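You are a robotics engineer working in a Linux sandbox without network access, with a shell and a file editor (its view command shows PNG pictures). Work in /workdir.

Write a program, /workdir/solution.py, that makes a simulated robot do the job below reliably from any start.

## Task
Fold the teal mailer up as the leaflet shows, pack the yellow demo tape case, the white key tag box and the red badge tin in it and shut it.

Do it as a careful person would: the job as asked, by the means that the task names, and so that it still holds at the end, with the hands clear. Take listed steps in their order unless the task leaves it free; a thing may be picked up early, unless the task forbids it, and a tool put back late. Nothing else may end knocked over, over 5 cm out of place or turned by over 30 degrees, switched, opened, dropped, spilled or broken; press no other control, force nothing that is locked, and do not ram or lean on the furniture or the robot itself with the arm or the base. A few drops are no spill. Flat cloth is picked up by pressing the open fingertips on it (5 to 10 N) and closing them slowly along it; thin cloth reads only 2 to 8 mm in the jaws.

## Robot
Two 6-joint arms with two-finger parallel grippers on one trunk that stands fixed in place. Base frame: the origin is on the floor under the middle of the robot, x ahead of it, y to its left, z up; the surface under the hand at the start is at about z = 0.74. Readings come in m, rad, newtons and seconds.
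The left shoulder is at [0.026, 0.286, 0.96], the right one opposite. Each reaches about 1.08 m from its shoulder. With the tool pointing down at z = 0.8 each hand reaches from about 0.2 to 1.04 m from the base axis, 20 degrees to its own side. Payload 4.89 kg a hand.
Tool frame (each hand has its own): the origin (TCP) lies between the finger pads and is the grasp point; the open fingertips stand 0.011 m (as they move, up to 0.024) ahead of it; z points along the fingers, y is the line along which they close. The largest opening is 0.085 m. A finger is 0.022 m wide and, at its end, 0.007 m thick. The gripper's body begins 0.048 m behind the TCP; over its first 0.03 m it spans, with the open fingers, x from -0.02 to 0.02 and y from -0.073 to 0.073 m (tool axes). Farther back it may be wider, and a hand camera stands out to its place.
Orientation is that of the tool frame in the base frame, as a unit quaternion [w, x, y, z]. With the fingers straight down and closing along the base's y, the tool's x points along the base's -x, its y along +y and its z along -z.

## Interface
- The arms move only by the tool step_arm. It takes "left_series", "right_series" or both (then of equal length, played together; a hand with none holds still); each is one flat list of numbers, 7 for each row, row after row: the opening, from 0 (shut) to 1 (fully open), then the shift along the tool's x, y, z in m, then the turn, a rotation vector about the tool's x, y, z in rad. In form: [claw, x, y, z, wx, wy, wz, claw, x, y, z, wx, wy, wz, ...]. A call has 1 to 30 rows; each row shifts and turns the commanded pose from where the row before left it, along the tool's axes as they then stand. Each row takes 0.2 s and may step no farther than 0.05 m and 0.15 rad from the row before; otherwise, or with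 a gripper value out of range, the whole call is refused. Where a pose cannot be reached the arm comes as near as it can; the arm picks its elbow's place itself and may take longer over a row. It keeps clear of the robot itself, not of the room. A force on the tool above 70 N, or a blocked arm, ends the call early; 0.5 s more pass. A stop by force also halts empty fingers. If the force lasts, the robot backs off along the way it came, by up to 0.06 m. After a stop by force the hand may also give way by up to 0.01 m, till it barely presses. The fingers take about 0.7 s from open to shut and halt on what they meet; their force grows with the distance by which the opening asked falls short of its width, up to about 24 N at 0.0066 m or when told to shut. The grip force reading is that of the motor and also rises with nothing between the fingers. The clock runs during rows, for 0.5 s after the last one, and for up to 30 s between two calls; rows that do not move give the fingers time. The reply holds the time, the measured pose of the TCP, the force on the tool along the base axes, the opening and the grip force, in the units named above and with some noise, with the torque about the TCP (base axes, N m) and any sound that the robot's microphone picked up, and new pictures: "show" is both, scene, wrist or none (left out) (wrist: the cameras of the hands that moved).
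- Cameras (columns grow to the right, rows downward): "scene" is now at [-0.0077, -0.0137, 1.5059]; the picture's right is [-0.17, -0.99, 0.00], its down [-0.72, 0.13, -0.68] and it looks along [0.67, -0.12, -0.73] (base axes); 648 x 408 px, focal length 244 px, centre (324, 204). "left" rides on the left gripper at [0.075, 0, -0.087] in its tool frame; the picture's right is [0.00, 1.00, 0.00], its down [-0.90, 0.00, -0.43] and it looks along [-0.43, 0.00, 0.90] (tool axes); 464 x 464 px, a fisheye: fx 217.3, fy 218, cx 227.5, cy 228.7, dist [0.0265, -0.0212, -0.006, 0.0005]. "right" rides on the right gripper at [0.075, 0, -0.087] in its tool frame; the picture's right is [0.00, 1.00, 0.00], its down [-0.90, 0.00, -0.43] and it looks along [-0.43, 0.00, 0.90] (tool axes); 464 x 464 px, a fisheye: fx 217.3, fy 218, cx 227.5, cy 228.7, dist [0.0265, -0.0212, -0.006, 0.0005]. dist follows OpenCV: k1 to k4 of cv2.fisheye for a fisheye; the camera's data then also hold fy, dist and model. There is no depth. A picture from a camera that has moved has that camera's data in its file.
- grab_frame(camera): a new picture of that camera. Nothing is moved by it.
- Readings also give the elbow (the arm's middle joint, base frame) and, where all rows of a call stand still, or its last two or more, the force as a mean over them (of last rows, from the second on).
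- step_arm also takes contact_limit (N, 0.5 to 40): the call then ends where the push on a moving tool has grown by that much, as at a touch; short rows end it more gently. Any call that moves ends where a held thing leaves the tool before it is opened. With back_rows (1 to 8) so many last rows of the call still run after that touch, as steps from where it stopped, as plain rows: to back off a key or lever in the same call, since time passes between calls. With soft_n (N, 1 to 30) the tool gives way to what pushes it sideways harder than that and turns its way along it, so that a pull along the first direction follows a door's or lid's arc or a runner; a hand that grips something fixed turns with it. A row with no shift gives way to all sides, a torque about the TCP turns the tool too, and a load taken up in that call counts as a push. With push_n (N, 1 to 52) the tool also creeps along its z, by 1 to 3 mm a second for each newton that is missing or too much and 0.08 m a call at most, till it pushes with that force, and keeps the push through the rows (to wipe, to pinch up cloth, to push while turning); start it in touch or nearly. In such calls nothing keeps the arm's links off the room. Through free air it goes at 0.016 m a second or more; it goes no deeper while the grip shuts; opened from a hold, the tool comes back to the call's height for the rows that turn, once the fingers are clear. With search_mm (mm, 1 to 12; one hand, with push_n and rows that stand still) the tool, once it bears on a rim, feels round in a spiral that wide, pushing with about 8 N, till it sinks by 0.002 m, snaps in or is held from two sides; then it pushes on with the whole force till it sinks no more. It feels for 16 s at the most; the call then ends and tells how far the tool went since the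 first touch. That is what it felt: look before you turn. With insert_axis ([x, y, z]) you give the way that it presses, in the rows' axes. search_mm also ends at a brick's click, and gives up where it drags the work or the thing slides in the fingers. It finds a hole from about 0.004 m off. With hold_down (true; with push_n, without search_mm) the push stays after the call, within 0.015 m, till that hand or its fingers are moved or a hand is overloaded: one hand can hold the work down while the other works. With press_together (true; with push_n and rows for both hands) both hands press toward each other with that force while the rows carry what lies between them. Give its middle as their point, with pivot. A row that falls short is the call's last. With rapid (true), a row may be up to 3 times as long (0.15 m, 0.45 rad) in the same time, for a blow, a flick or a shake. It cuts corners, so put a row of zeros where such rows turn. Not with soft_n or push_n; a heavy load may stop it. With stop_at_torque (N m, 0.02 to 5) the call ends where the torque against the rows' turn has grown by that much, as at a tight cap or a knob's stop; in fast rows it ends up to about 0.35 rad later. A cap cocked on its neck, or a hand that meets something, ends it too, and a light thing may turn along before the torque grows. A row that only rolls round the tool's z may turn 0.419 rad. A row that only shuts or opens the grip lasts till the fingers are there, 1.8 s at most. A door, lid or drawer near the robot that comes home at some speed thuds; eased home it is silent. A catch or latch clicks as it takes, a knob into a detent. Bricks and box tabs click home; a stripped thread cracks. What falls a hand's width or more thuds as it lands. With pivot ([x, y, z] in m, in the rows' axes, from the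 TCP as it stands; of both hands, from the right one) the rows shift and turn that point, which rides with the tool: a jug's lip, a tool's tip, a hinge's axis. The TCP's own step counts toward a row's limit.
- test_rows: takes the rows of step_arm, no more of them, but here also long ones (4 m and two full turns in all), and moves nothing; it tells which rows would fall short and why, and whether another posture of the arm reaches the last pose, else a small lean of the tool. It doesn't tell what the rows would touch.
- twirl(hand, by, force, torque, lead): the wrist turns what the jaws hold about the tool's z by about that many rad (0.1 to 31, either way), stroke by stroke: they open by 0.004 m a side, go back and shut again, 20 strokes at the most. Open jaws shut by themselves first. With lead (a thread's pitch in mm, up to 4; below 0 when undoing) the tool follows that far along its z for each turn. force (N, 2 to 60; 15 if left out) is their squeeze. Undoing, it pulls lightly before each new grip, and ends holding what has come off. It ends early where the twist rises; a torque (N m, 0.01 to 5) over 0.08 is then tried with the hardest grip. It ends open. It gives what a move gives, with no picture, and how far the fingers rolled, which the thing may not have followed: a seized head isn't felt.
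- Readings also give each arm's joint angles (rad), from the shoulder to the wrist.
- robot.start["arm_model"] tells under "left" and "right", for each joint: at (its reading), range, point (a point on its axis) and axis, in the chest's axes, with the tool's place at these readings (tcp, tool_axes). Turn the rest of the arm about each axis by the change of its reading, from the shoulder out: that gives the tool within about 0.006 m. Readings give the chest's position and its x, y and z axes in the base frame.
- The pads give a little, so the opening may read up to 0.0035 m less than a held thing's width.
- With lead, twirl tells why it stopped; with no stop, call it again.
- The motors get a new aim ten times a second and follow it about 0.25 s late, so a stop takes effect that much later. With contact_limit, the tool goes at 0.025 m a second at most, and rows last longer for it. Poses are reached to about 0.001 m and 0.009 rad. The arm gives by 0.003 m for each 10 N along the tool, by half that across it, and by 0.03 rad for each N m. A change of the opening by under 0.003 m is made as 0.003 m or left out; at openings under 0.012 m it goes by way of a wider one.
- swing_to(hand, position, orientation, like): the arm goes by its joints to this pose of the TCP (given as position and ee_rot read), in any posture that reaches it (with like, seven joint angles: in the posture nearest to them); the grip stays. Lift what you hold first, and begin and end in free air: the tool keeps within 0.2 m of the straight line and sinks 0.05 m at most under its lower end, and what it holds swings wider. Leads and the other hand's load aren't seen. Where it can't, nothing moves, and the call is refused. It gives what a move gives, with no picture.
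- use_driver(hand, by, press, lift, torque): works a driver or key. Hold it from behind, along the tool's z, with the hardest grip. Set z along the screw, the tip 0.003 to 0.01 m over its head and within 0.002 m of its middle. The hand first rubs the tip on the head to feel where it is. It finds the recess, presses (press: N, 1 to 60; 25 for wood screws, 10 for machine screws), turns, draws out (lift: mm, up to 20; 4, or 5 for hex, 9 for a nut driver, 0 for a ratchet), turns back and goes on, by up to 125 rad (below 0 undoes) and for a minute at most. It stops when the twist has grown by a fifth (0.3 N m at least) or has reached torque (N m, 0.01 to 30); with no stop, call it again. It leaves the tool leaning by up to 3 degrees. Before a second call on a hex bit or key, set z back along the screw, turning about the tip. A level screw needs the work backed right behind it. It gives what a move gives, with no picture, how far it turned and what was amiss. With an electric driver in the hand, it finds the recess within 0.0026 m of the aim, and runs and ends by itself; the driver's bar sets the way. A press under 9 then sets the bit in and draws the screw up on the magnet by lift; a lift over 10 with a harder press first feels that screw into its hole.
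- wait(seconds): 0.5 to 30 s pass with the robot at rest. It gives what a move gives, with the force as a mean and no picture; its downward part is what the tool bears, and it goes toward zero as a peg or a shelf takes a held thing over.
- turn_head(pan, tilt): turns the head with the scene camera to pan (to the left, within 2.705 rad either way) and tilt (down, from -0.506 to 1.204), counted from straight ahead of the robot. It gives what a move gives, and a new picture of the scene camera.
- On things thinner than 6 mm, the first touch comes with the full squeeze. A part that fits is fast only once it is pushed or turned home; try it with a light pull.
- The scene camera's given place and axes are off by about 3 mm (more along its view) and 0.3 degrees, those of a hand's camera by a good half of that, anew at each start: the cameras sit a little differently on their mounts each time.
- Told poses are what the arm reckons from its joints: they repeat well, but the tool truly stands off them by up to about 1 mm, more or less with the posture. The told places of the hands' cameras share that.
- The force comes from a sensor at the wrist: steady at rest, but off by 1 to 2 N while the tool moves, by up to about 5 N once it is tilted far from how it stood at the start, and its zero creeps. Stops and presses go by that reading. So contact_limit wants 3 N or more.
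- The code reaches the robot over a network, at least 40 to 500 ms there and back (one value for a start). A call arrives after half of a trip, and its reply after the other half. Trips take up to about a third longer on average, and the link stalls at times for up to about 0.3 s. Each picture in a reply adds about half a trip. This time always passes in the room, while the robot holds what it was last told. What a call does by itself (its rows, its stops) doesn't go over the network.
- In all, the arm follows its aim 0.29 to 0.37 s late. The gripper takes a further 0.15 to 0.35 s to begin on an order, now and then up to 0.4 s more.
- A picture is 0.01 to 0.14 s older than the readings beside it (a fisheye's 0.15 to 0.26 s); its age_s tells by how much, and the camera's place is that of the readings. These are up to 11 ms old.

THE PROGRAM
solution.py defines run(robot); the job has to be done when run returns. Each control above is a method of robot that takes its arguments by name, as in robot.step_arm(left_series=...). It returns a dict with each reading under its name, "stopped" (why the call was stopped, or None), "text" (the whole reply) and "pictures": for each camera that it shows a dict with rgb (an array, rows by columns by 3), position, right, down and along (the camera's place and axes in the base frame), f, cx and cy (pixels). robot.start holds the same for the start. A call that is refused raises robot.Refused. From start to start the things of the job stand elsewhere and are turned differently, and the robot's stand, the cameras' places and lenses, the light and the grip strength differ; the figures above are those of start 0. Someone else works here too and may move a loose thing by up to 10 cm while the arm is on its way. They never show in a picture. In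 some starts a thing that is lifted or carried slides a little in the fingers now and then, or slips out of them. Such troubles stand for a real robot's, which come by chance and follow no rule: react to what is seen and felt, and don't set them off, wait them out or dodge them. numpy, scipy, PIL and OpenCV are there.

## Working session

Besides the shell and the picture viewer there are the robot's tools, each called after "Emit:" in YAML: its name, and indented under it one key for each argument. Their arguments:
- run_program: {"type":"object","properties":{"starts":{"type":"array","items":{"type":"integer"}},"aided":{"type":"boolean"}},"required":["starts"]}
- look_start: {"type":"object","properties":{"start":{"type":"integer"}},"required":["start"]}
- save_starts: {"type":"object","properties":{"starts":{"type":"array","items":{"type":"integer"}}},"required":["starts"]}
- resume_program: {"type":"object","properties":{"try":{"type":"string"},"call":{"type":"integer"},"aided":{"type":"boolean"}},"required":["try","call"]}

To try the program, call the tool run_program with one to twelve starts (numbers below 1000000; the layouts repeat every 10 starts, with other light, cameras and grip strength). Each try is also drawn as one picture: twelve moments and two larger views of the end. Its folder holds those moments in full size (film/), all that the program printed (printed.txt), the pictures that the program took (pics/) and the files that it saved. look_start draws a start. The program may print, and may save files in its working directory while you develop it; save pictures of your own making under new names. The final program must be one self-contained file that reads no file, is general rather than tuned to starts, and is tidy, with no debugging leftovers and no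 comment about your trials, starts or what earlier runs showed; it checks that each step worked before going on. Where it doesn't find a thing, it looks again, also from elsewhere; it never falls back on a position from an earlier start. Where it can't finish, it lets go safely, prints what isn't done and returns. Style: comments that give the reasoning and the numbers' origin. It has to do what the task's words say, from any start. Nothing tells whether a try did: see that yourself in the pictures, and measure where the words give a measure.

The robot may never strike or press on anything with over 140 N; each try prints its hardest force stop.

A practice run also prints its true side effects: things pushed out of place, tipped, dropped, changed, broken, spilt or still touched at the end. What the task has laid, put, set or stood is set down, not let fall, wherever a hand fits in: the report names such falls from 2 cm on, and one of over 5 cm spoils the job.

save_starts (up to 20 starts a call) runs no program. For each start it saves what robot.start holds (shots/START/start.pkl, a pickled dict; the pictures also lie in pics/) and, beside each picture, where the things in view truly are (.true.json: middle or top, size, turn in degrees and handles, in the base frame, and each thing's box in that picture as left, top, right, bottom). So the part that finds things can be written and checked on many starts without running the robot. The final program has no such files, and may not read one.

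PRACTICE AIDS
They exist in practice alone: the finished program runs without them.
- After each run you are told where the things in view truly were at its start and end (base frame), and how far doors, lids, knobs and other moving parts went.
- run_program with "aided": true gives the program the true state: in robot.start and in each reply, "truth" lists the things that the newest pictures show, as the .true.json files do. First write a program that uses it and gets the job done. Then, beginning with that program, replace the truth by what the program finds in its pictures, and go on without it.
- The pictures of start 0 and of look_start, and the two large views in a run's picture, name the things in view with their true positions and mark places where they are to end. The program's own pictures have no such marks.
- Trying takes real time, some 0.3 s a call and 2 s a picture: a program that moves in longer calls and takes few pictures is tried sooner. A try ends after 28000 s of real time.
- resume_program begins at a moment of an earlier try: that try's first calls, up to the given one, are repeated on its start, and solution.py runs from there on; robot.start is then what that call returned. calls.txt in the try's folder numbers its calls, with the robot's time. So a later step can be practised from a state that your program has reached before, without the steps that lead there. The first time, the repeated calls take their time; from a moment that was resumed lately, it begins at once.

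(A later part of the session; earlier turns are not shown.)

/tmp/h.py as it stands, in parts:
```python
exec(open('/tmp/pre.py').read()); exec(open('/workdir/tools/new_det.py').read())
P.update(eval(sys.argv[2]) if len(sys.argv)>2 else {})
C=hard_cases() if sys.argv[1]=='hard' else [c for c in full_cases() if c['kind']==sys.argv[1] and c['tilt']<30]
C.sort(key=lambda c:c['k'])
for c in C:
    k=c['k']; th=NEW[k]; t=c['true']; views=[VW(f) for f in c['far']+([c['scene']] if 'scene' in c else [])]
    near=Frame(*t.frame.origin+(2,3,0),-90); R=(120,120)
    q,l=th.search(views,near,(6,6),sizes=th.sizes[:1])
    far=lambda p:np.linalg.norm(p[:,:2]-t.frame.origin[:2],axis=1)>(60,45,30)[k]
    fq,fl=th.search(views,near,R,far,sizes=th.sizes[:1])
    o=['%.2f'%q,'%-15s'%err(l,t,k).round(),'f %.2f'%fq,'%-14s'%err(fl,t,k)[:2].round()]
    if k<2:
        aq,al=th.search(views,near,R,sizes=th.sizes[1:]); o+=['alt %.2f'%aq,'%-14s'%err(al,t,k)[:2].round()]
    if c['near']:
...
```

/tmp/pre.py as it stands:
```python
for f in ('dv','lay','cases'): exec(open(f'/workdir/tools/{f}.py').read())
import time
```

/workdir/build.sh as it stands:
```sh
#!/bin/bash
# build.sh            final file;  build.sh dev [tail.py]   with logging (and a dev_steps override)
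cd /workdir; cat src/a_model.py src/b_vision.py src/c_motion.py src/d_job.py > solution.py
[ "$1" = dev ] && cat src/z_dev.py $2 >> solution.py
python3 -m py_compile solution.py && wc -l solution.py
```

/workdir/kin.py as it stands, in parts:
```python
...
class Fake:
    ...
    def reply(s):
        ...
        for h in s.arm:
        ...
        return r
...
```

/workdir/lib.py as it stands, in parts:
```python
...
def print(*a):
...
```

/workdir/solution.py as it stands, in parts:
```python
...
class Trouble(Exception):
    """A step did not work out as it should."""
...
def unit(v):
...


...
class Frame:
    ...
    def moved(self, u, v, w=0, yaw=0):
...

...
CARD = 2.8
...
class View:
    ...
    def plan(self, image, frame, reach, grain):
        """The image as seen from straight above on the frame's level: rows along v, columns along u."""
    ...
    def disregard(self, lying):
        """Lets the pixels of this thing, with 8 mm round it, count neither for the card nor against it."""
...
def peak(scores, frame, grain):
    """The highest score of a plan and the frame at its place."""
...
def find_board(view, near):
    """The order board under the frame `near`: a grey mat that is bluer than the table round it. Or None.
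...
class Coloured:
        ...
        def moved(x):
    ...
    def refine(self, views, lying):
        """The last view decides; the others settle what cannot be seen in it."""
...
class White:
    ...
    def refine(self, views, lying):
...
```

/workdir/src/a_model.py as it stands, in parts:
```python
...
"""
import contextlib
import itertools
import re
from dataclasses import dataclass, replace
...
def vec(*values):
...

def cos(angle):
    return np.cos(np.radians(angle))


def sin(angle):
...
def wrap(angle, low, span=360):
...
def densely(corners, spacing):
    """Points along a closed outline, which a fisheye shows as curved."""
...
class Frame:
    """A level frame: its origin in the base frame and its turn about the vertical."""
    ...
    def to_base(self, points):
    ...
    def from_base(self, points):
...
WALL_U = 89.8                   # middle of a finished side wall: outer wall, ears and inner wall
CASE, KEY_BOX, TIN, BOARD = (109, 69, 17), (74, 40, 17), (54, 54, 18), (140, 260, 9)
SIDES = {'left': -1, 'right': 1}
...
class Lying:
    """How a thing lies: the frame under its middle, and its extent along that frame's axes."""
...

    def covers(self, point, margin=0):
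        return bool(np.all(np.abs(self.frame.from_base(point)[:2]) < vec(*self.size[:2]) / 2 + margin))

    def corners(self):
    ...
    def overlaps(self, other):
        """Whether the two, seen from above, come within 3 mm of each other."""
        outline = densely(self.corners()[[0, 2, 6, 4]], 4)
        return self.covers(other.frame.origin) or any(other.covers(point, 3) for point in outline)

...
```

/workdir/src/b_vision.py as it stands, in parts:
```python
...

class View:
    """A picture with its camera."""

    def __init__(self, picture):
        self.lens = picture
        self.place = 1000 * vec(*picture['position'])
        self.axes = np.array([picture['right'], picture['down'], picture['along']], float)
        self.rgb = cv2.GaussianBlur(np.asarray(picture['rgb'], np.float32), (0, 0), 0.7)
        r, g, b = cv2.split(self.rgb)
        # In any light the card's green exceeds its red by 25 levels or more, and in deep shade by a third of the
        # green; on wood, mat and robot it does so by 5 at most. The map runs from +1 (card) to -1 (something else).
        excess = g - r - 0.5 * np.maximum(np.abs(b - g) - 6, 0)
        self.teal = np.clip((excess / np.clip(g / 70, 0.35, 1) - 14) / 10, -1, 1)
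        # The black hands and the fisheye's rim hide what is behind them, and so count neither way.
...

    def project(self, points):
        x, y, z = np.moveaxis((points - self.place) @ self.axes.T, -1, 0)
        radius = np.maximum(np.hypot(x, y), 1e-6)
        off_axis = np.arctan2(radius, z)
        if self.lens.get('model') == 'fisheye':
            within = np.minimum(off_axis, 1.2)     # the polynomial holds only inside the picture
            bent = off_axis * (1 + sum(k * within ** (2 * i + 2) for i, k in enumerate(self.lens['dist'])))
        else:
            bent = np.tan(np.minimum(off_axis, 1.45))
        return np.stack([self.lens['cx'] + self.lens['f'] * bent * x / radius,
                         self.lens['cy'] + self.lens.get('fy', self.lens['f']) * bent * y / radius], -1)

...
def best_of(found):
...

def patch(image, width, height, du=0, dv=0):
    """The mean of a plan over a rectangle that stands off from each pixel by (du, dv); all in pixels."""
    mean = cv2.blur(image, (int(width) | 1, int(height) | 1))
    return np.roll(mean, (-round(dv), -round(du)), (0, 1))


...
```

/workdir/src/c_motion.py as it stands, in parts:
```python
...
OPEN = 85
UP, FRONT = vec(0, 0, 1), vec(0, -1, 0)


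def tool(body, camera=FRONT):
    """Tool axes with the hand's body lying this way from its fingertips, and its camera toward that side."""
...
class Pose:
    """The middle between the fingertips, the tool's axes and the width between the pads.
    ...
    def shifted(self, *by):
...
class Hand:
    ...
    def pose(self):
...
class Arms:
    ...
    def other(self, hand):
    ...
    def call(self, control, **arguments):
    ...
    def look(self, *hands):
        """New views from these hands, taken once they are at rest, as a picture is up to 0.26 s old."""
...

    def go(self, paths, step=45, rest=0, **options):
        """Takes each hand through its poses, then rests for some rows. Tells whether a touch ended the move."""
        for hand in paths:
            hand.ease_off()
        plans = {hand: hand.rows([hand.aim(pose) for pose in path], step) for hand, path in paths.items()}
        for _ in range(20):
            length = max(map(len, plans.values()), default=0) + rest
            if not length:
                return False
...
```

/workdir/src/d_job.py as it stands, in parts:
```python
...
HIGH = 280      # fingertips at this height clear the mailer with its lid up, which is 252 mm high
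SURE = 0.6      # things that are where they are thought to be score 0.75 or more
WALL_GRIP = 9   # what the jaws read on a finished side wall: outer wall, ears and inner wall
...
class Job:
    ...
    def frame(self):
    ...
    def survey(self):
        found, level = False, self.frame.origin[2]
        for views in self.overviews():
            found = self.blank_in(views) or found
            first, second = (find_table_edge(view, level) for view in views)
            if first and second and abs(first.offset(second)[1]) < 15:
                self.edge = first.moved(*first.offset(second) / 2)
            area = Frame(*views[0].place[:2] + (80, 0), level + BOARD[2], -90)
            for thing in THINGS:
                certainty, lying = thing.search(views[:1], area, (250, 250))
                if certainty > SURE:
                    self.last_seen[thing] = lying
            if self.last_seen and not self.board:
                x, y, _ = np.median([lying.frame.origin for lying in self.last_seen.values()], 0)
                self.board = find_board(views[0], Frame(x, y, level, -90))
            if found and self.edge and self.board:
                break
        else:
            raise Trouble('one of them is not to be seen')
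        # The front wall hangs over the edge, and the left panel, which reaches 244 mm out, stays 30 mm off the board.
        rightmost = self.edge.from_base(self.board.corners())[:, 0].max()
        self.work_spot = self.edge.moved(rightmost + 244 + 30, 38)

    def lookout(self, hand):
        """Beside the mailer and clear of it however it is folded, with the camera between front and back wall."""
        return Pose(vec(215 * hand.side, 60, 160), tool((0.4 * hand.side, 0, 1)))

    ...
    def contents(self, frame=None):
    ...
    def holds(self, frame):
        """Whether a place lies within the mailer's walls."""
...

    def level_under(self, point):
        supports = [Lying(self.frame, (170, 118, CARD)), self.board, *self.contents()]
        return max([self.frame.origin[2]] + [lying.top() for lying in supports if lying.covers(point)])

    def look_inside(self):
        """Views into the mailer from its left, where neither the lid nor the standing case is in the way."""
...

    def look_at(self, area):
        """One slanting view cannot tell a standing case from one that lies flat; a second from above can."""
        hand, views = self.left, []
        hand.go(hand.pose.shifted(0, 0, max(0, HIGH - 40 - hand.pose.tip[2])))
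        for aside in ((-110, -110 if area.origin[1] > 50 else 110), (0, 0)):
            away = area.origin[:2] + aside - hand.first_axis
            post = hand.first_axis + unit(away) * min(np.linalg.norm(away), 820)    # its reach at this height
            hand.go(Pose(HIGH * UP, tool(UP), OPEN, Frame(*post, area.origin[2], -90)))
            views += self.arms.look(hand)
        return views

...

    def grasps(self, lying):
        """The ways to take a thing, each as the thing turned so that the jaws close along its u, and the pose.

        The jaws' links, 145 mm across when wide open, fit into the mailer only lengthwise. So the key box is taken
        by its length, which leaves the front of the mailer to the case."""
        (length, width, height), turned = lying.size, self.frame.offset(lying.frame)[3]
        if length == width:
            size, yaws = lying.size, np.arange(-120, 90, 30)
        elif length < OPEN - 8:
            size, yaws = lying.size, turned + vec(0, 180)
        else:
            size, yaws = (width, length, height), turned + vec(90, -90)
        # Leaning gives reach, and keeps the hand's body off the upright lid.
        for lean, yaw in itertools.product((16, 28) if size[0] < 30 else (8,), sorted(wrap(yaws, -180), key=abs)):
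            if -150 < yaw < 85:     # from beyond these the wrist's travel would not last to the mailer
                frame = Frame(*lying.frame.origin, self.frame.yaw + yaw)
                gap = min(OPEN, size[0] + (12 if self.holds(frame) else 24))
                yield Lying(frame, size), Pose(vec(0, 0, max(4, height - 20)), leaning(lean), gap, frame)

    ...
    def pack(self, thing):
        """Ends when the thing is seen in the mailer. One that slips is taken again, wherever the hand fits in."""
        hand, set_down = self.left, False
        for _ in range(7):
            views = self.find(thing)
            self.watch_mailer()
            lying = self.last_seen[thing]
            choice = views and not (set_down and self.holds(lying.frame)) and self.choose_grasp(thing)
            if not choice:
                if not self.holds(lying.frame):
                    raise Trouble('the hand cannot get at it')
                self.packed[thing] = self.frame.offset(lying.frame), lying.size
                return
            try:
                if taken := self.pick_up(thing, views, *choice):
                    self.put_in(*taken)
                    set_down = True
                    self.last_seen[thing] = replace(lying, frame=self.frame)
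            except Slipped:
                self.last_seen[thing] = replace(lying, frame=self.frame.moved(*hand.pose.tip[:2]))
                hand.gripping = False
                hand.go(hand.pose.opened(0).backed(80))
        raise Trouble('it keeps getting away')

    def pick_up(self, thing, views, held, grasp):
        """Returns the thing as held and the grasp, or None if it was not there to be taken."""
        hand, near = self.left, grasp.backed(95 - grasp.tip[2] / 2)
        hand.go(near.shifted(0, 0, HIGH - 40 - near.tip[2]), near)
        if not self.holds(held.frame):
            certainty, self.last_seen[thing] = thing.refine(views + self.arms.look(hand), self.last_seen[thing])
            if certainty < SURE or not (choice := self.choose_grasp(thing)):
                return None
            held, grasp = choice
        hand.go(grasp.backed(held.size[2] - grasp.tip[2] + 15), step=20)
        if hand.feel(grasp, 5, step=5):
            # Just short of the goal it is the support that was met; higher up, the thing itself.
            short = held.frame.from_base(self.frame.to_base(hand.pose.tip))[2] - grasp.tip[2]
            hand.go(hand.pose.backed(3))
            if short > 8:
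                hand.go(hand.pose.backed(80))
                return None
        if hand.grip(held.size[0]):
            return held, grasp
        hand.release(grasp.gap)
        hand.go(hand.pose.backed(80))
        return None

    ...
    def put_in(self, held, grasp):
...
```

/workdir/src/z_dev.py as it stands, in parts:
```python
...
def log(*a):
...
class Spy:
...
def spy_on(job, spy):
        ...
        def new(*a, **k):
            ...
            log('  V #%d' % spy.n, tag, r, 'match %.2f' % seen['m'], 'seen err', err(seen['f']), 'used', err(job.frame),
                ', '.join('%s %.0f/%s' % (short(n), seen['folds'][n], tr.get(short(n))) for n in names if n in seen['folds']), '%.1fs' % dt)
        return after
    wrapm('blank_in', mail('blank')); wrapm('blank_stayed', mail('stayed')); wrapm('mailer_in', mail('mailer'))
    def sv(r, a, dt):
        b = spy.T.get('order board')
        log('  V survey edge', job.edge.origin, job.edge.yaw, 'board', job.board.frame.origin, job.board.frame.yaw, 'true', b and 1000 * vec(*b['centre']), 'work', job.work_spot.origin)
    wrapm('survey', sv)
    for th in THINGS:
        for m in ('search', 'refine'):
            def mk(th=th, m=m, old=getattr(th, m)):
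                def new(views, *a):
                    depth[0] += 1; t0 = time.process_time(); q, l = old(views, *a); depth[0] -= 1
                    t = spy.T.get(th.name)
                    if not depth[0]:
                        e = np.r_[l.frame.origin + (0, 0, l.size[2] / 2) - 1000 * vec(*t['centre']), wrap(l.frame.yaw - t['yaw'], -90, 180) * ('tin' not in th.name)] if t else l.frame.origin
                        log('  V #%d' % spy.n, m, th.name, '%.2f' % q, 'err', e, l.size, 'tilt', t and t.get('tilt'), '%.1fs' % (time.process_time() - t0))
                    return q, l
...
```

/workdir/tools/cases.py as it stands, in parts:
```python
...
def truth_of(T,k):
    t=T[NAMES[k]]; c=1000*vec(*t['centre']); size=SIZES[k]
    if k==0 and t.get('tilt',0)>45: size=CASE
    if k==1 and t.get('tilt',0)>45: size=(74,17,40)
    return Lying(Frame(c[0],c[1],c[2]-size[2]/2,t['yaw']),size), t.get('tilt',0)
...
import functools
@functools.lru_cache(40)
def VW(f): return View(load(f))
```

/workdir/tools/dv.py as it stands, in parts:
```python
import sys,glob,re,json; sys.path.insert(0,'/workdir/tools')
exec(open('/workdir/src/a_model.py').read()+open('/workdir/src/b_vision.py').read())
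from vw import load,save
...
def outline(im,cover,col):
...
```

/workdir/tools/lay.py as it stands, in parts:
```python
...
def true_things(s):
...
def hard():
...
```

```bash
cd /workdir && free -m | head -2; sed -i 's/lru_cache(40)/lru_cache(6)/' tools/cases.py && python3 /tmp/h.py inside > /tmp/h1.txt; python3 /tmp/h.py board > /tmp/h2.txt; cat /tmp/h1.txt; tail -n +13 /tmp/h2.txt
```

```text
               total        used        free      shared  buff/cache   available
Mem:            3984         316        3664          13         225        3668
060_start37#270  cas 0.63 [-1. -1.  0.]   f 0.56 [-120. -122.]  alt 0.52 [-34.  44.]   
061_start37#270  cas 0.67 [ 0. -1.  0.]   f 0.47 [-71.  58.]    alt 0.50 [-25. -32.]   
063_start37#270  cas 0.68 [-1. -2. -2.]   f 0.47 [-73.  55.]    alt 0.49 [-28. -24.]   
063_start37#299  cas 1.01 [-0. -7. -1.]   f 0.69 [ -2. -61.]    alt 0.59 [-26. -17.]   
070_start57#219  cas 1.06 [-0.  4. -1.]   f 0.69 [  2. -63.]    alt 0.60 [-24.  -7.]   
070_start58#219  cas 1.01 [-1. -3. -1.]   f 0.65 [ -0. -69.]    alt 0.61 [-26. -11.]   
070_start59#217  cas 1.10 [ 0. -1. -1.]   f 0.72 [ -0. -64.]    alt 0.68 [-26. -10.]   
070_start60#219  cas 1.07 [-1.  0. -0.]   f 0.69 [ -3. -68.]    alt 0.53 [-27. -27.]   
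070_start61#227  cas 1.09 [-0. -1.  1.]   f 0.68 [ -3. -60.]    alt 0.67 [-25.  -7.]   
060_start37#312  key 0.21 [-4.  2.  1.]   f 0.48 [-123. -117.]  alt 0.53 [-123. -122.]  | near 0.98 [ 0.6 -0.7  0. ]  all 0.63 [-0.3 -0.6 -1.2]
060_start37#326  key 0.77 [-0. -1. -1.]   f 0.47 [-122. -116.]  alt 0.61 [-8.  5.]     
060_start37#332  key 0.91 [-1. -1. -1.]   f 0.55 [-83. -57.]    alt 0.66 [-36. -27.]   
060_start37#338  key 0.91 [-1.  0.  0.]   f 0.42 [-119. -122.]  alt 0.57 [-49. -10.]   
060_start37#344  key 0.82 [ 0. -2. -1.]   f 0.48 [-85. 128.]    alt 0.66 [-4.  2.]     
060_start37#350  key 0.94 [ 0. -1.  1.]   f 0.47 [-59. -58.]    alt 0.58 [-93. -26.]   
060_start37#356  key 0.88 [-0.  1.  1.]   f 0.45 [-122.   38.]  alt 0.60 [-35. -58.]   
061_start37#312  key 0.27 [-0. -2.  0.]   f 0.50 [-120.   37.]  alt 0.53 [-96. 127.]   
062_start51#276  key 1.00 [-1. -5.  1.]   f 0.52 [-121.   43.]  alt 0.64 [-49. -52.]   
063_start37#341  key 0.26 [ 0. -2.  1.]   f 0.50 [-120.    1.]  alt 0.50 [-114.  117.] 
063_start37#370  key 0.74 [-6.  0.  2.]   f 0.49 [-123.   40.]  alt 0.69 [-51. -44.]   
070_start57#261  key 1.13 [0. 3. 0.]      f 0.58 [-120. -115.]  alt 0.73 [-50. -22.]   
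070_start58#261  key 1.02 [-2. -4. -0.]   f 0.58 [-65. -68.]    alt 0.74 [-53. -22.]   
070_start59#259  key 1.16 [ 1. -2.  0.]   f 0.57 [-119. -121.]  alt 0.72 [-46. -26.]   
070_start60#309  key 1.08 [-0. -2.  1.]   f 0.67 [-123. -121.]  alt 0.74 [-47. -20.]   
070_start61#269  key 1.14 [ 0. -1. -0.]   f 0.55 [-122.   40.]  alt 0.71 [-48. -23.]   
070_start57#303  tin 1.08 [0. 2. 0.]      f 0.37 [-123.   32.] 
070_start58#303  tin 1.06 [-2. -2.  0.]   f 0.46 [ -64. -106.] 
070_start59#327  tin 1.08 [ 0. -2.  0.]   f 0.36 [-123.   52.] 
070_start60#351  tin 1.10 [-0. -1.  0.]   f 0.40 [ -38. -122.] 
070_start61#311  tin 1.05 [ 0. -1.  0.]   f 0.39 [-123.  121.] 
060_start37#280  key 0.89 [-0.  0.  0.]   f 0.55 [ 25. -41.]    alt 0.67 [-2. -2.]      | near 1.12 [-0.6 -0.6  0.2]  all 1.03 [-0.2  0.   0.2]
061_start37#280  key 0.48 [-0. -2. -2.]   f 0.59 [-104.   79.]  alt 0.58 [-106.  117.]  | near 1.12 [-0.2 -0.8  0.2]  all 0.86 [-0.2 -0.8  0.2]
062_start50#226  key 1.03 [-2. -3.  1.]   f 0.66 [-10. -64.]    alt 0.75 [ -9. -11.]    | near 0.26 [-13.5  -4.2  -3. ] all 0.50 [-3.6 -1.4  0.8]
062_start51#236  key 1.02 [ 4. -2. -0.]   f 0.68 [-14.  71.]    alt 0.70 [-8.  2.]      | near 0.16 [ 15.5  -1.  -57.8] all 0.43 [ 2.8 -2.2  1. ]
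062_start52#225  key 1.04 [-0. -3.  1.]   f 0.70 [72. -4.]      alt 0.68 [ -6. -14.]    | near 0.50 [ 11.1   4.4 -36.8] all 0.68 [-2.5 -2.9 -0.5]
062_start53#227  key 1.04 [-3. -4.  0.]   f 0.63 [-25. -76.]    alt 0.75 [-12. -14.]    | near 0.51 [  9.3   5.2 -16. ] all 0.69 [-3.2 -4.5  0.2]
063_start37#309  key 0.50 [-0.  0. -1.]   f 0.58 [-107.   75.]  alt 0.57 [-108.  111.]  | near 1.12 [-0.7 -0.7  0.2]  all 0.87 [-0.7 -0.7  0.2]
070_start57#229  key 1.02 [-4. -2.  0.]   f 0.58 [117. -39.]    alt 0.73 [-12.  -5.]    | near 1.14 [-3.7 -1.6 -1. ]  all 1.08 [-4.  -2.2  0.2]
070_start58#229  key 0.98 [ 1. -3.  1.]   f 0.68 [ -8. -70.]    alt 0.75 [-6. -7.]      | near 0.99 [ 0.9 -0.3 -0.5]  all 0.97 [ 1.5 -1.1 -0.5]
070_start59#227  key 1.06 [ 2. -1.  0.]   f 0.65 [-13.  67.]    alt 0.78 [ -7. -10.]    | near 1.04 [1.2 0.  0.5]     all 1.04 [ 1.2 -0.2 -0.8]
070_start60#229  key 1.02 [ 0. -4. -0.]   f 0.77 [ -8. -66.]    alt 0.78 [ -8. -14.]    | near 1.07 [ 1.2 -1.5 -0.5]  all 1.02 [ 1.  -2.2  0.8]
070_start60#255  key 1.06 [-0. -4. -2.]   f 0.72 [-35.  51.]    alt 0.72 [-9. -4.]      | near 1.10 [ 0.4 -1.8 -4. ]  all 1.07 [-0.5 -2.4 -4. ]
070_start60#276  key 1.02 [-0. -4. -4.]   f 0.70 [-36. 106.]    alt 0.71 [-7. -2.]      | near 1.08 [-0.3 -1.7 -6.2]  all 1.03 [-0.2 -2.3 -5. ]
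070_start61#237  key 1.08 [ 1. -2. -0.]   f 0.69 [-18.  69.]    alt 0.74 [ 0. -2.]      | near 1.03 [ 0.6 -0.1  1. ]  all 1.05 [ 1.1 -0.9 -0.2]
061_start37#322  tin 0.78 [-0. -1.  0.]   f 0.42 [101.  75.]    | near 1.20 [-1.  -0.8  0. ]  all 1.03 [-1.  -0.8  0. ]
062_start50#265  tin 1.14 [-3. -2.  0.]   f 0.41 [ 83. 109.]    | near 0.48 [ 2.8 -9.   0. ]  all 0.73 [-1.8 -0.8  0. ]
062_start51#286  tin 1.14 [ 3. -2.  0.]   f 0.44 [ 92. 113.]    | near 0.45 [ -7.8 -12.8   0. ] all 0.73 [ 2.8 -1.5  0. ]
062_start52#264  tin 1.15 [-1. -3.  0.]   f 0.43 [ 94. 110.]    | near 0.09 [-4.8 -6.   0. ]  all 0.49 [-1. -3.  0.]
062_start53#267  tin 1.13 [-5. -3.  0.]   f 0.46 [ 90. 112.]    | near 0.08 [-16.    2.2   0. ] all 0.50 [-4.8 -3.   0. ]
063_start37#380  tin 0.79 [-1. -2.  0.]   f 0.46 [100.  72.]    | near 1.19 [-0.2  0.   0. ]  all 1.03 [-1.  -0.8  0. ]
070_start57#271  tin 1.16 [-5. -2.  0.]   f 0.42 [ 82. 110.]    | near 1.07 [-3.2  0.   0. ]  all 1.09 [-4.  -1.5  0. ]
070_start58#271  tin 1.17 [ 0. -2.  0.]   f 0.42 [ 88. 112.]    | near 1.02 [ 1.2 -0.8  0. ]  all 1.08 [ 1.2 -0.8  0. ]
070_start59#269  tin 1.15 [1. 0. 0.]      f 0.41 [102. 116.]    | near 1.06 [2. 0. 0.]        all 1.09 [2. 0. 0.]
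070_start59#295  tin 1.16 [ 1. -1.  0.]   f 0.38 [ 1. 81.]      | near 1.06 [ 1.2 -0.8  0. ]  all 1.10 [ 1.2 -0.8  0. ]
070_start60#319  tin 1.15 [-0. -3.  0.]   f 0.49 [ 88. 107.]    | near 1.08 [-0.2 -1.5  0. ]  all 1.11 [-0.2 -2.2  0. ]
070_start61#279  tin 1.16 [ 0. -2.  0.]   f 0.42 [ 89. 112.]    | near 1.07 [ 2.  -0.8  0. ]  all 1.10 [ 2.  -0.8  0. ]
```

```bash
cd /workdir && cp -r src bak/src_076 && python3 - <<'E'
s=open('src/b_vision.py').read()
s=s[:s.index("def patch(image")]
s+='''class Shape:
    """The edges of an upright box or a round tin, cut into short pieces, and spots on and beside its top."""

    def __init__(self, size, spacing):
        half, top, is_round = vec(*size[:2], 0) / 2, size[2] * UP, size[0] == size[1]
        corners = [(cos(a), sin(a)) for a in range(0, 360, 20)] if is_round else [(-1, -1), (1, -1), (1, 1), (-1, 1)]
        ring, pieces = half * vec(*((u, v, 0) for u, v in corners)), []
        for before, corner, after in zip(np.roll(ring, 1, 0), ring, np.roll(ring, -1, 0)):
            face, last_face = np.cross(after - corner, UP), np.cross(corner - before, UP)
            edges = [(corner + top, after + top, UP, UP), (corner, after, face, face)]
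            for start, end, *faces in edges + [(corner, corner + top, face, last_face)] * (not is_round):
                count = max(1, round(np.linalg.norm(end - start) / spacing))
                pieces += [(start + (end - start) * (i + 0.5) / count, (end - start) / count, *faces)
                           for i in range(count)]
        self.middles, self.ways, *self.faces = np.swapaxes(pieces, 0, 1)
        rim = densely(ring, 2 * spacing)
        self.on_top = top + rim * (1 - 0.24 * half[:2].min() / (half + UP))     # clear of the label in the middle
        self.beside = top + rim * (1 + 8 / (half + UP))

    def likeness(self, view, edges, colour, places):
        """How much each of these places, given as x, y, z and turn, looks like the shape: about 1 if it is there.

        Its edges count most, as glare and sunlight bleach a colour long before they wipe out an outline."""
        turns = Rotation.from_euler('z', places[:, 3:], degrees=True).as_matrix()

        def pixels(points):
            return view.project(places[:, None, :3] + points @ np.swapaxes(turns, 1, 2))

        eyes = np.einsum('ni,nij->nj', view.place - places[:, :3], turns)
        in_sight = np.any([eyes @ normals.T > (normals * self.middles).sum(1) for normals in self.faces], 0)
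        middles, on_top = pixels(self.middles), pixels(self.on_top)
        across, down = np.moveaxis(pixels(self.middles + self.ways) - middles, -1, 0)
        ways = np.rint(np.arctan2(down, across) * WAYS / np.pi).astype(int) % WAYS
        outlined = np.average(sample(edges, middles, ways), 1, np.hypot(across, down) * in_sight)
        coloured = sample(colour, on_top) * (1 - sample(colour, pixels(self.beside)) / 2)
        return outlined + (coloured / 4 - np.maximum(sample(view.teal, on_top), 0) / 2).mean(1)


def sample(image, pixels, *layer):
    columns, rows = np.moveaxis(np.clip(np.rint(pixels), 0, vec(*image.shape[:-3:-1]) - 1).astype(int), -1, 0)
    return image[(*layer, rows, columns)]


class Thing:
    """Something to be found: its colour, the extents that it can lie with, and the turns that look different."""

    def __init__(self, name, colour, sizes, yaws=range(0, 180, 10)):
        self.name, self.colour, self.sizes, self.yaws = name, colour, sizes, yaws

    def search(self, views, area, reach, supports=(), hints=()):
        """The likeliest way for the thing to lie in an area, and its score, by all these views together.

        It lies on the area's level or on one of the supports. Each hint is a region and what a place in it gains."""
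        colours, found = [self.colour(*cv2.split(view.rgb)) for view in views], []
        grid = area.to_base([(u, v, 0) for u, v in itertools.product(*(np.arange(-r, r + 1, 6) for r in reach))])
        neighbours = vec(*itertools.product((-1, 0, 1), (-1, 0, 1), (0,), (-1, 0, 1)))
        for tumbled, size in enumerate(self.sizes):
            places = np.vstack([np.c_[grid, np.full(len(grid), yaw)] for yaw in self.yaws])
            step = vec(6, 6, 0, self.yaws.step * (len(self.yaws) > 1))
            # From coarse to fine: the best places are kept with their neighbours, and the edges get less slack.
            for slack, spacing, kept in ((5, 22, 200), (3, 12, 60), (2, 12, 20), (1, 12, 1)):
                places[:, 2] = area.origin[2]
                for support in sorted(supports, key=Lying.top):
                    places[support.covers(places[:, :3]), 2] = support.top()
                shape, scores = Shape(size, spacing), sum(gain * region.covers(places[:, :3]) for region, gain in hints)
                for view, colour in zip(views, colours):
                    edges = view.edges_within(slack * view.lens['f'] / np.linalg.norm(view.place - places[0, :3]))
                    likeness = [shape.likeness(view, edges, colour, places[i:i + 2000])
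                                for i in range(0, len(places), 2000)]
                    scores = scores + np.concatenate(likeness) * view.weight / sum(view.weight for view in views)
                best, step = places[np.argsort(-scores)[:kept]], step / 2
                places = np.unique((best[:, None] + neighbours * step).reshape(-1, 4), axis=0)
            found.append((scores.max() - 0.1 * tumbled, Lying(Frame(*best[0]), size)))
        return best_of(found)


def yellow(r, g, b):
    """Glare pales the case almost to the table's tone, so it is told by its hue against that of the wood."""
    wood = (g > np.percentile(g, 60)) & (r > b + 12) & (r < 250)
    hue = np.median((g - b)[wood]) / max(5, np.median((r - g)[wood])) if wood.any() else 1
    overexposed = 1.5 * np.maximum(r - 248, 0)      # red is cut off first, which turns wood yellow
    return np.float32((g - b > (hue + 0.2) * (r - g) + 5 + overexposed) & (r > g - 2))


def white(r, g, b):
    """Colourless, and among the brightest third of the picture."""
    return np.clip(1.5 - np.ptp([r, g, b], axis=0) / 30, 0, 1) * np.clip((g - np.percentile(g, 70)) / 20 + 1, 0, 1)


def red(r, g, b):
    """The tin's lid has 30 or more by this measure, unless it is bleached; table and board have 10 at most."""
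    return np.clip((r - g - 1.5 * np.abs(g - b) - 5) / 25, 0, 1)


def grey(r, g, b):
    """Bluer than wood, whose red exceeds its blue by a fifth, and over half as bright as the table."""
    return np.clip((b - r) / (b + r + 20) / 0.06 + 1.7, 0, 1) * np.clip((g / np.percentile(g, 80) - 0.5) / 0.15, 0, 1)


# The case stands on its edge and the key box lies flat; after a fall it may be the other way round.
THINGS = (Thing('yellow demo tape case', yellow, (CASE, (CASE[0], CASE[2], CASE[1]))),
          Thing('white key tag box', white, (KEY_BOX, (KEY_BOX[0], KEY_BOX[2], KEY_BOX[1]))),
          Thing('red badge tin', red, (TIN,), range(1)))
ORDER_BOARD = Thing('order board', grey, (BOARD,), range(-102, -77, 4))      # it lies square to the table
'''
s=s.replace('''class View:
    """A picture with its camera."""

    def __init__(self, picture):
        self.lens = picture
''','''WAYS = 12       # how many directions of an edge are told apart


class View:
    """A picture with its camera."""

    def __init__(self, picture):
        self.lens, self.weight = picture, 1
''')
s=s.replace('''    def project(self, points):''','''    @functools.cached_property
    def edges(self):
        """For each direction, how clearly an edge runs that way through each pixel: 0 to 1.

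        A step is set against the others near it and against the grain, which is 2 levels a pixel. So a faint
        outline in glare is worth as much as a bold one, and a busy pattern is worth little."""
        dx, dy = (cv2.Sobel(self.rgb, -1, *order, scale=1 / 8) for order in ((1, 0), (0, 1)))
        usual = cv2.GaussianBlur(np.sqrt((dx ** 2 + dy ** 2).sum(2)), (0, 0), 3) + 2
        (y, x), edges = np.mgrid[-4:5, -4:5], []
        for angle in range(0, 180, 180 // WAYS):
            c, s = float(cos(angle)), float(sin(angle))
            line = np.exp(-((x * c + y * s) / 3) ** 2 - ((y * c - x * s) / 0.5) ** 2)
            step = np.linalg.norm(cv2.filter2D(dy * c - dx * s, -1, line / line.sum()), axis=2)
            edges.append(np.clip((step / usual - 0.3) / 1.2, 0, 1))
        # Where the picture is burnt out, or a finger is in the way, an edge is as likely as not.
        fingers = cv2.dilate(cv2.erode(1 - self.known, np.ones((13, 13))), np.ones((15, 15))) > 0
        return np.float32(np.where(fingers, 0.45, np.maximum(edges, 0.45 * (self.rgb.min(2) > 246))))

    def edges_within(self, slack):
        """The edges, widened by so many pixels."""
        disc = cv2.getStructuringElement(cv2.MORPH_ELLIPSE, (2 * round(slack) + 1,) * 2)
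        return np.array([cv2.GaussianBlur(cv2.dilate(way, disc), (0, 0), (slack + 1) / 2) for way in self.edges])

    def project(self, points):''')
open('src/b_vision.py','w').write(s)

s=open('src/a_model.py').read()
s=s.replace("import contextlib\n","import contextlib\nimport functools\n")
s=s.replace('''def cos(angle):''','''UP, FRONT = vec(0, 0, 1), vec(0, -1, 0)


def cos(angle):''')
s=s.replace("(109, 69, 17), (74","(109, 17, 69), (74")
s=s.replace('''    def covers(self, point, margin=0):
        return bool(np.all(np.abs(self.frame.from_base(point)[:2]) < vec(*self.size[:2]) / 2 + margin))
''','''    def covers(self, points, margin=0):
        return np.all(np.abs(self.frame.from_base(points)[..., :2]) < vec(*self.size[:2]) / 2 + margin, axis=-1)
''')
s=s.replace("or any(other.covers(point, 3) for point in outline)","or other.covers(outline, 3).any()")
open('src/a_model.py','w').write(s)
s=open('src/c_motion.py').read()
s=s.replace("UP, FRONT = vec(0, 0, 1), vec(0, -1, 0)\n","")
open('src/c_motion.py','w').write(s)
E
grep -n "CASE\b" src/*.py; sed -i 's/size=CASE$/size=(109,69,17)/' tools/cases.py; grep -n "size=(109,69" tools/cases.py
cat > /tmp/g.py <<'E'
exec(open('/tmp/pre.py').read())
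def err(l,t,k):
    return np.r_[l.frame.origin[:2]-t.frame.origin[:2], 0 if k==2 else wrap(l.frame.yaw-t.frame.yaw,-90,180)]
for s,h in list(hard().items())[int(sys.argv[1])::2]:
    o=[]; views=[VW(h[k]) for k in ('over left','over right','scene')]; t0=time.time(); seen=[]
    for k,th in enumerate(THINGS):
        t=true_things(s)[k]; area=Frame(750,200,749,-90)
        q,l=th.search(views,area,(250,250)); seen.append(l)
        o+=['%.2f'%q,'%-17s'%err(l,t,k).round(),l.size==t.size,'|']
    b=LAY[s%10]['order board']; tb=Lying(Frame(*(1000*vec(*b['centre'][:2])),740,b['yaw']),BOARD)
    q,l=ORDER_BOARD.search(views,Frame(750,200,740,-90),(250,250),hints=[(Lying(Frame(*x.frame.origin,-90),BOARD),0.1) for x in seen])
    print('%3d'%s,*o,'board %.2f'%q,err(l,tb,0).round(),[tb.frame.from_base(t.frame.origin)[:2].round().astype(int).tolist() for t in true_things(s)],'%.1fs'%(time.time()-t0),flush=True)
E
python3 /tmp/g.py 0 > /tmp/g0.txt & python3 /tmp/g.py 1; wait; cat /tmp/g0.txt
```

```text
src/a_model.py:102:CASE, KEY_BOX, TIN, BOARD = (109, 17, 69), (74, 40, 17), (54, 54, 18), (140, 260, 9)
src/b_vision.py:299:THINGS = (Thing('yellow demo tape case', yellow, (CASE, (CASE[0], CASE[2], CASE[1]))),
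6:    if k==0 and t.get('tilt',0)>45: size=(109,69,17)
109 0.65 [ 2. -1.  0.]     True | 0.85 [ 2. -4. -1.]     True | 0.53 [  2. 106.   0.]  True | board 0.85 [ 1. -4.  0.] [[0, 90], [44, -96], [0, 10]] 14.6s
124 0.81 [-2. -0.  0.]     True | 0.87 [ 1. -3.  2.]     True | 0.94 [-1. -3.  0.]     True | board 0.94 [-3. -1.  1.] [[0, 90], [45, -111], [0, 10]] 14.6s
151 0.58 [-3.  1.  1.]     True | 0.83 [-2. -1.  2.]     True | 0.89 [-0.  0.  0.]     True | board 0.88 [-3. -1.  0.] [[0, 90], [46, -93], [0, 10]] 14.4s
153 0.80 [-2.  8.  0.]     True | 0.83 [-1.  1.  0.]     True | 0.90 [-1. -1.  0.]     True | board 1.00 [-4.  5.  0.] [[0, 90], [-46, -88], [-1, 10]] 15.5s
177 0.75 [-2. -2.  1.]     True | 0.90 [-1. -1.  2.]     True | 0.96 [-0. -2.  0.]     True | board 0.92 [-5. -3. -1.] [[0, 90], [9, -120], [0, 10]] 14.9s
 74 0.79 [-1. -0.  1.]     True | 0.87 [-1. -1.  3.]     True | 0.73 [-2. -1.  0.]     True | board 1.01 [-4. -1.  1.] [[0, 90], [45, -111], [0, 10]] 15.3s
106 0.72 [-1.  0.  0.]     True | 0.78 [ 1. -1. -2.]     True | 0.86 [-0.  1.  0.]     True | board 0.94 [0. 1. 0.] [[0, 90], [33, -103], [0, 10]] 14.7s
117 0.77 [-2. -4.  0.]     True | 0.91 [ 2. -4.  0.]     True | 0.92 [ 0. -3.  0.]     True | board 0.99 [-1. -2.  0.] [[0, 90], [9, -120], [0, 10]] 14.5s
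132 0.74 [ 0. 11.  1.]     True | 0.73 [-1.  2.  1.]     True | 0.81 [-1.  2.  0.]     True | board 0.94 [ 0.  3. -1.] [[0, 90], [45, -94], [0, 10]] 15.1s
152 0.77 [ 1.  0. -1.]     True | 0.78 [ 2.  2. -0.]     True | 0.85 [ 1. -1.  0.]     True | board 0.95 [-2. -1. -0.] [[0, 90], [45, -94], [0, 10]] 15.2s
168 0.80 [ 0. -3. -1.]     True | 0.82 [ 1. -2. -3.]     True | 0.98 [ 0. -3.  0.]     True | board 0.99 [2. 2. 0.] [[0, 90], [-43, -101], [0, 10]] 14.6s
 71 0.71 [-2. -1.  0.]     True | 0.81 [-2. -4.  1.]     True | 0.94 [-1. -1.  0.]     True | board 1.00 [-2. -3. -0.] [[0, 90], [46, -93], [0, 10]] 15.5s
```

```bash
cd /workdir && python3 - <<'E'
s=open('src/d_job.py').read()
def rep(a,b):
    global s
    assert s.count(a)==1,(s.count(a),a); s=s.replace(a,b)
rep("SURE = 0.6      # things that are where they are thought to be score 0.75 or more","SURE = 0.6      # a thing scores 0.75 to 1.1 where it is, or 0.6 in a patch of sun; bare table scores 0.5 at most")
rep('''            area = Frame(*views[0].place[:2] + (80, 0), level + BOARD[2], -90)
            for thing in THINGS:
                certainty, lying = thing.search(views[:1], area, (250, 250))
                if certainty > SURE:
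                    self.last_seen[thing] = lying
            if self.last_seen and not self.board:
                x, y, _ = np.median([lying.frame.origin for lying in self.last_seen.values()], 0)
                self.board = find_board(views[0], Frame(x, y, level, -90))
''','''            if not self.board:
                self.find_board(views, Frame(*views[0].place[:2] + (80, 0), level, -90))
''')
rep('''    def lookout(self, hand):''','''    def find_board(self, views, area):
        """Other mats look much like the order board, so each thing that a mat carries speaks for it."""
        views, hints = [*views, self.arms.glance(area)], []
        for thing in THINGS:
            certainty, lying = thing.search(views, area.moved(0, 0, BOARD[2]), (250, 250))
            hints.append((Lying(Frame(*lying.frame.origin, area.yaw), BOARD), 0.1))
            if certainty > SURE:
                self.last_seen[thing] = lying
        certainty, lying = ORDER_BOARD.search(views, area, (250, 250), hints=hints)
        if certainty > SURE + 0.1:
            self.board = lying

    def lookout(self, hand):''')
rep('''    def level_under(self, point):
        supports = [Lying(self.frame, (170, 118, CARD)), self.board, *self.contents()]
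        return max([self.frame.origin[2]] + [lying.top() for lying in supports if lying.covers(point)])
''','''    def search(self, thing, views, place, reach, hints=()):
        """Searches these views for a thing round a place, on the table or on whatever lies there."""
        supports = [Lying(self.frame, (170, 118, CARD)), self.board, *self.contents()]
        return thing.search(views, Frame(*place.origin[:2], self.frame.origin[2], self.frame.yaw), reach, supports, hints)
''')
a=s.index("    def look_at(self, area):"); b=s.index("    def grasps(self, lying):")
s=s[:a]+'''    def look_at(self, place):
        """Views from the left, from the head and from above: glare that blinds one of them spares the others."""
        hand = self.left

        def look_from(*aside):
            away = place.origin[:2] + aside - hand.first_axis
            post = hand.first_axis + unit(away) * min(np.linalg.norm(away), 820)    # its reach at this height
            hand.go(Pose(HIGH * UP, tool(UP), OPEN, Frame(*post, self.board.top(), -90)))
            return self.arms.look(hand)

        hand.go(hand.pose.shifted(0, 0, max(0, HIGH - 40 - hand.pose.tip[2])))
        return [*look_from(-30, 170), self.arms.glance(place), *look_from(0, 0)]

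    def stray(self, view):
        """A frame on the mailer's floor where there is something besides the packed things, or None."""
        for lying in self.contents():
            view.disregard(lying)
        floor, grain = self.frame.moved(0, 0, CARD + 10), 2
        uncovered = view.plan(np.float32(view.teal < -0.5), floor, (80, 50), grain)
        share, frame = peak(cv2.blur(uncovered, (30 // grain,) * 2), floor, grain)
        return frame.moved(0, 0, -10) if share > 0.8 else None

    def find(self, thing, hints, lifted):
        """Looks for a thing where it was last seen, then round the board, and round the mailer or, once lifted, in it.

        Returns the views that show it; none if it lies in the mailer so askew that only its presence is seen."""
        places = [self.last_seen[thing].frame] if thing in self.last_seen else []
        places += [self.board.frame, *(self.frame.moved(u, v) for u, v in ((0, 0), (-170, -70), (-170, 170))),
                   *(self.board.frame.moved(u, v) for u, v in ((0, -190), (-150, 0)))]
        for place in places:
            if not (inside := self.holds(place)):
                views, mailer = self.look_at(place), Lying(self.frame, (200, 140, 0))
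                certainty, lying = self.search(thing, views, place, (170, 170), [*hints, (mailer, -1)])
            elif lifted:
                views = self.look_inside()
                certainty, lying = self.search(thing, views, self.frame, (78, 54))
            else:
                continue
            if certainty > SURE and self.edge.from_base(lying.frame.origin)[1] > 0:
                self.last_seen[thing] = lying
                return views
            if inside and (spot := self.stray(views[-1])):
                self.last_seen[thing] = Lying(spot, lying.size)
                return []
        raise Trouble('it is not to be seen')

'''+s[b:]
rep('''        hand, set_down = self.left, False
        for _ in range(7):
            views = self.find(thing)
''','''        hand, hints, lifted, set_down = self.left, [(self.board, 0.1)], False, False
        for _ in range(8):
            views = self.find(thing, hints, lifted)
''')
rep('''            try:
                if taken := self.pick_up(thing, views, *choice):
                    self.put_in(*taken)
                    set_down = True
                    self.last_seen[thing] = replace(lying, frame=self.frame)
            except Slipped:
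''','''            if not (taken := self.pick_up(thing, views, *choice)):
                hints.append((Lying(lying.frame, (50, 50, 0)), -0.12))      # that may have been something else
                continue
            hints, lifted = [], True
            try:
                self.put_in(*taken)
                set_down = True
                self.last_seen[thing] = replace(lying, frame=self.frame)
            except Slipped:
''')
rep('''            certainty, self.last_seen[thing] = thing.refine(views + self.arms.look(hand), self.last_seen[thing])
            if certainty < SURE or not''','''            # The close view outweighs the earlier ones, which only settle what it leaves open.
            close, = self.arms.look(hand)
            close.weight = 2 * len(views)
            certainty, self.last_seen[thing] = self.search(thing, [*views, close], held.frame, (42, 42))
            if certainty < SURE or not''')
open('src/d_job.py','w').write(s)
s=open('src/c_motion.py').read()
rep('''    def go(self, paths, step=45, rest=0, **options):''','''    def glance(self, place):
        """A view from the head. Tilted by 0.8 rad it takes in the whole depth of the table."""
        self.call('turn_head', pan=float(np.arctan2(place.origin[1], place.origin[0])), tilt=0.8)
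        return View(self.reply['pictures']['scene'])

    def go(self, paths, step=45, rest=0, **options):''')
open('src/c_motion.py','w').write(s)
s=open('src/z_dev.py').read()
rep("for m in ('search', 'refine'):","for m in ('search',):")
rep("def new(views, *a):","def new(views, *a, **kw):")
rep("old(views, *a); depth","old(views, *a, **kw); depth")
rep("log('  V #%d' % spy.n, m, th.name,","log('  V #%d' % spy.n, 'refine' if len(views) > 3 else m, th.name,")
rep("    for th in THINGS:\n        for m in","    for th in (*THINGS, ORDER_BOARD):\n        for m in")
open('src/z_dev.py','w').write(s)
E
grep -n "def grip" -A12 src/c_motion.py | head -14; ./build.sh && awk 'length>120{print FILENAME": "FNR}' solution.py; python3 -m pyflakes solution.py 2>&1 | head
```

```text
160:    def grip(self, width):
161-        """Shuts the jaws on something of this width; tells whether that is what they have."""
162-        pose = self.pose
163-        self.gap, self.gripping = width, True
164-        self.go(pose, rest=4)
165-        # The pads' give makes the reading up to 3.5 mm short; on card it is true.
166-        if max(width / 2, width - 5) < self.opening() < width + 3:
167-            self.held = self.opening()
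168-        return bool(self.held)
169-
170-    def release(self, gap):
171-        pose = self.pose
172-        self.gripping, self.held = False, 0
1568 solution.py
solution.py: 1207
python3.13: No module named pyflakes
```

```bash
cd /workdir && python3 - <<'E'
s=open('src/d_job.py').read()
a="""        return thing.search(views, Frame(*place.origin[:2], self.frame.origin[2], self.frame.yaw), reach, supports, hints)
"""
b="""        area = Frame(*place.origin[:2], self.frame.origin[2], self.frame.yaw)
        return thing.search(views, area, reach, supports, hints)
"""
assert a in s; open('src/d_job.py','w').write(s.replace(a,b))
E
./build.sh && awk 'length>120{print FILENAME": "FNR}' solution.py; ./build.sh dev
```

```text
1569 solution.py
1702 solution.py
```

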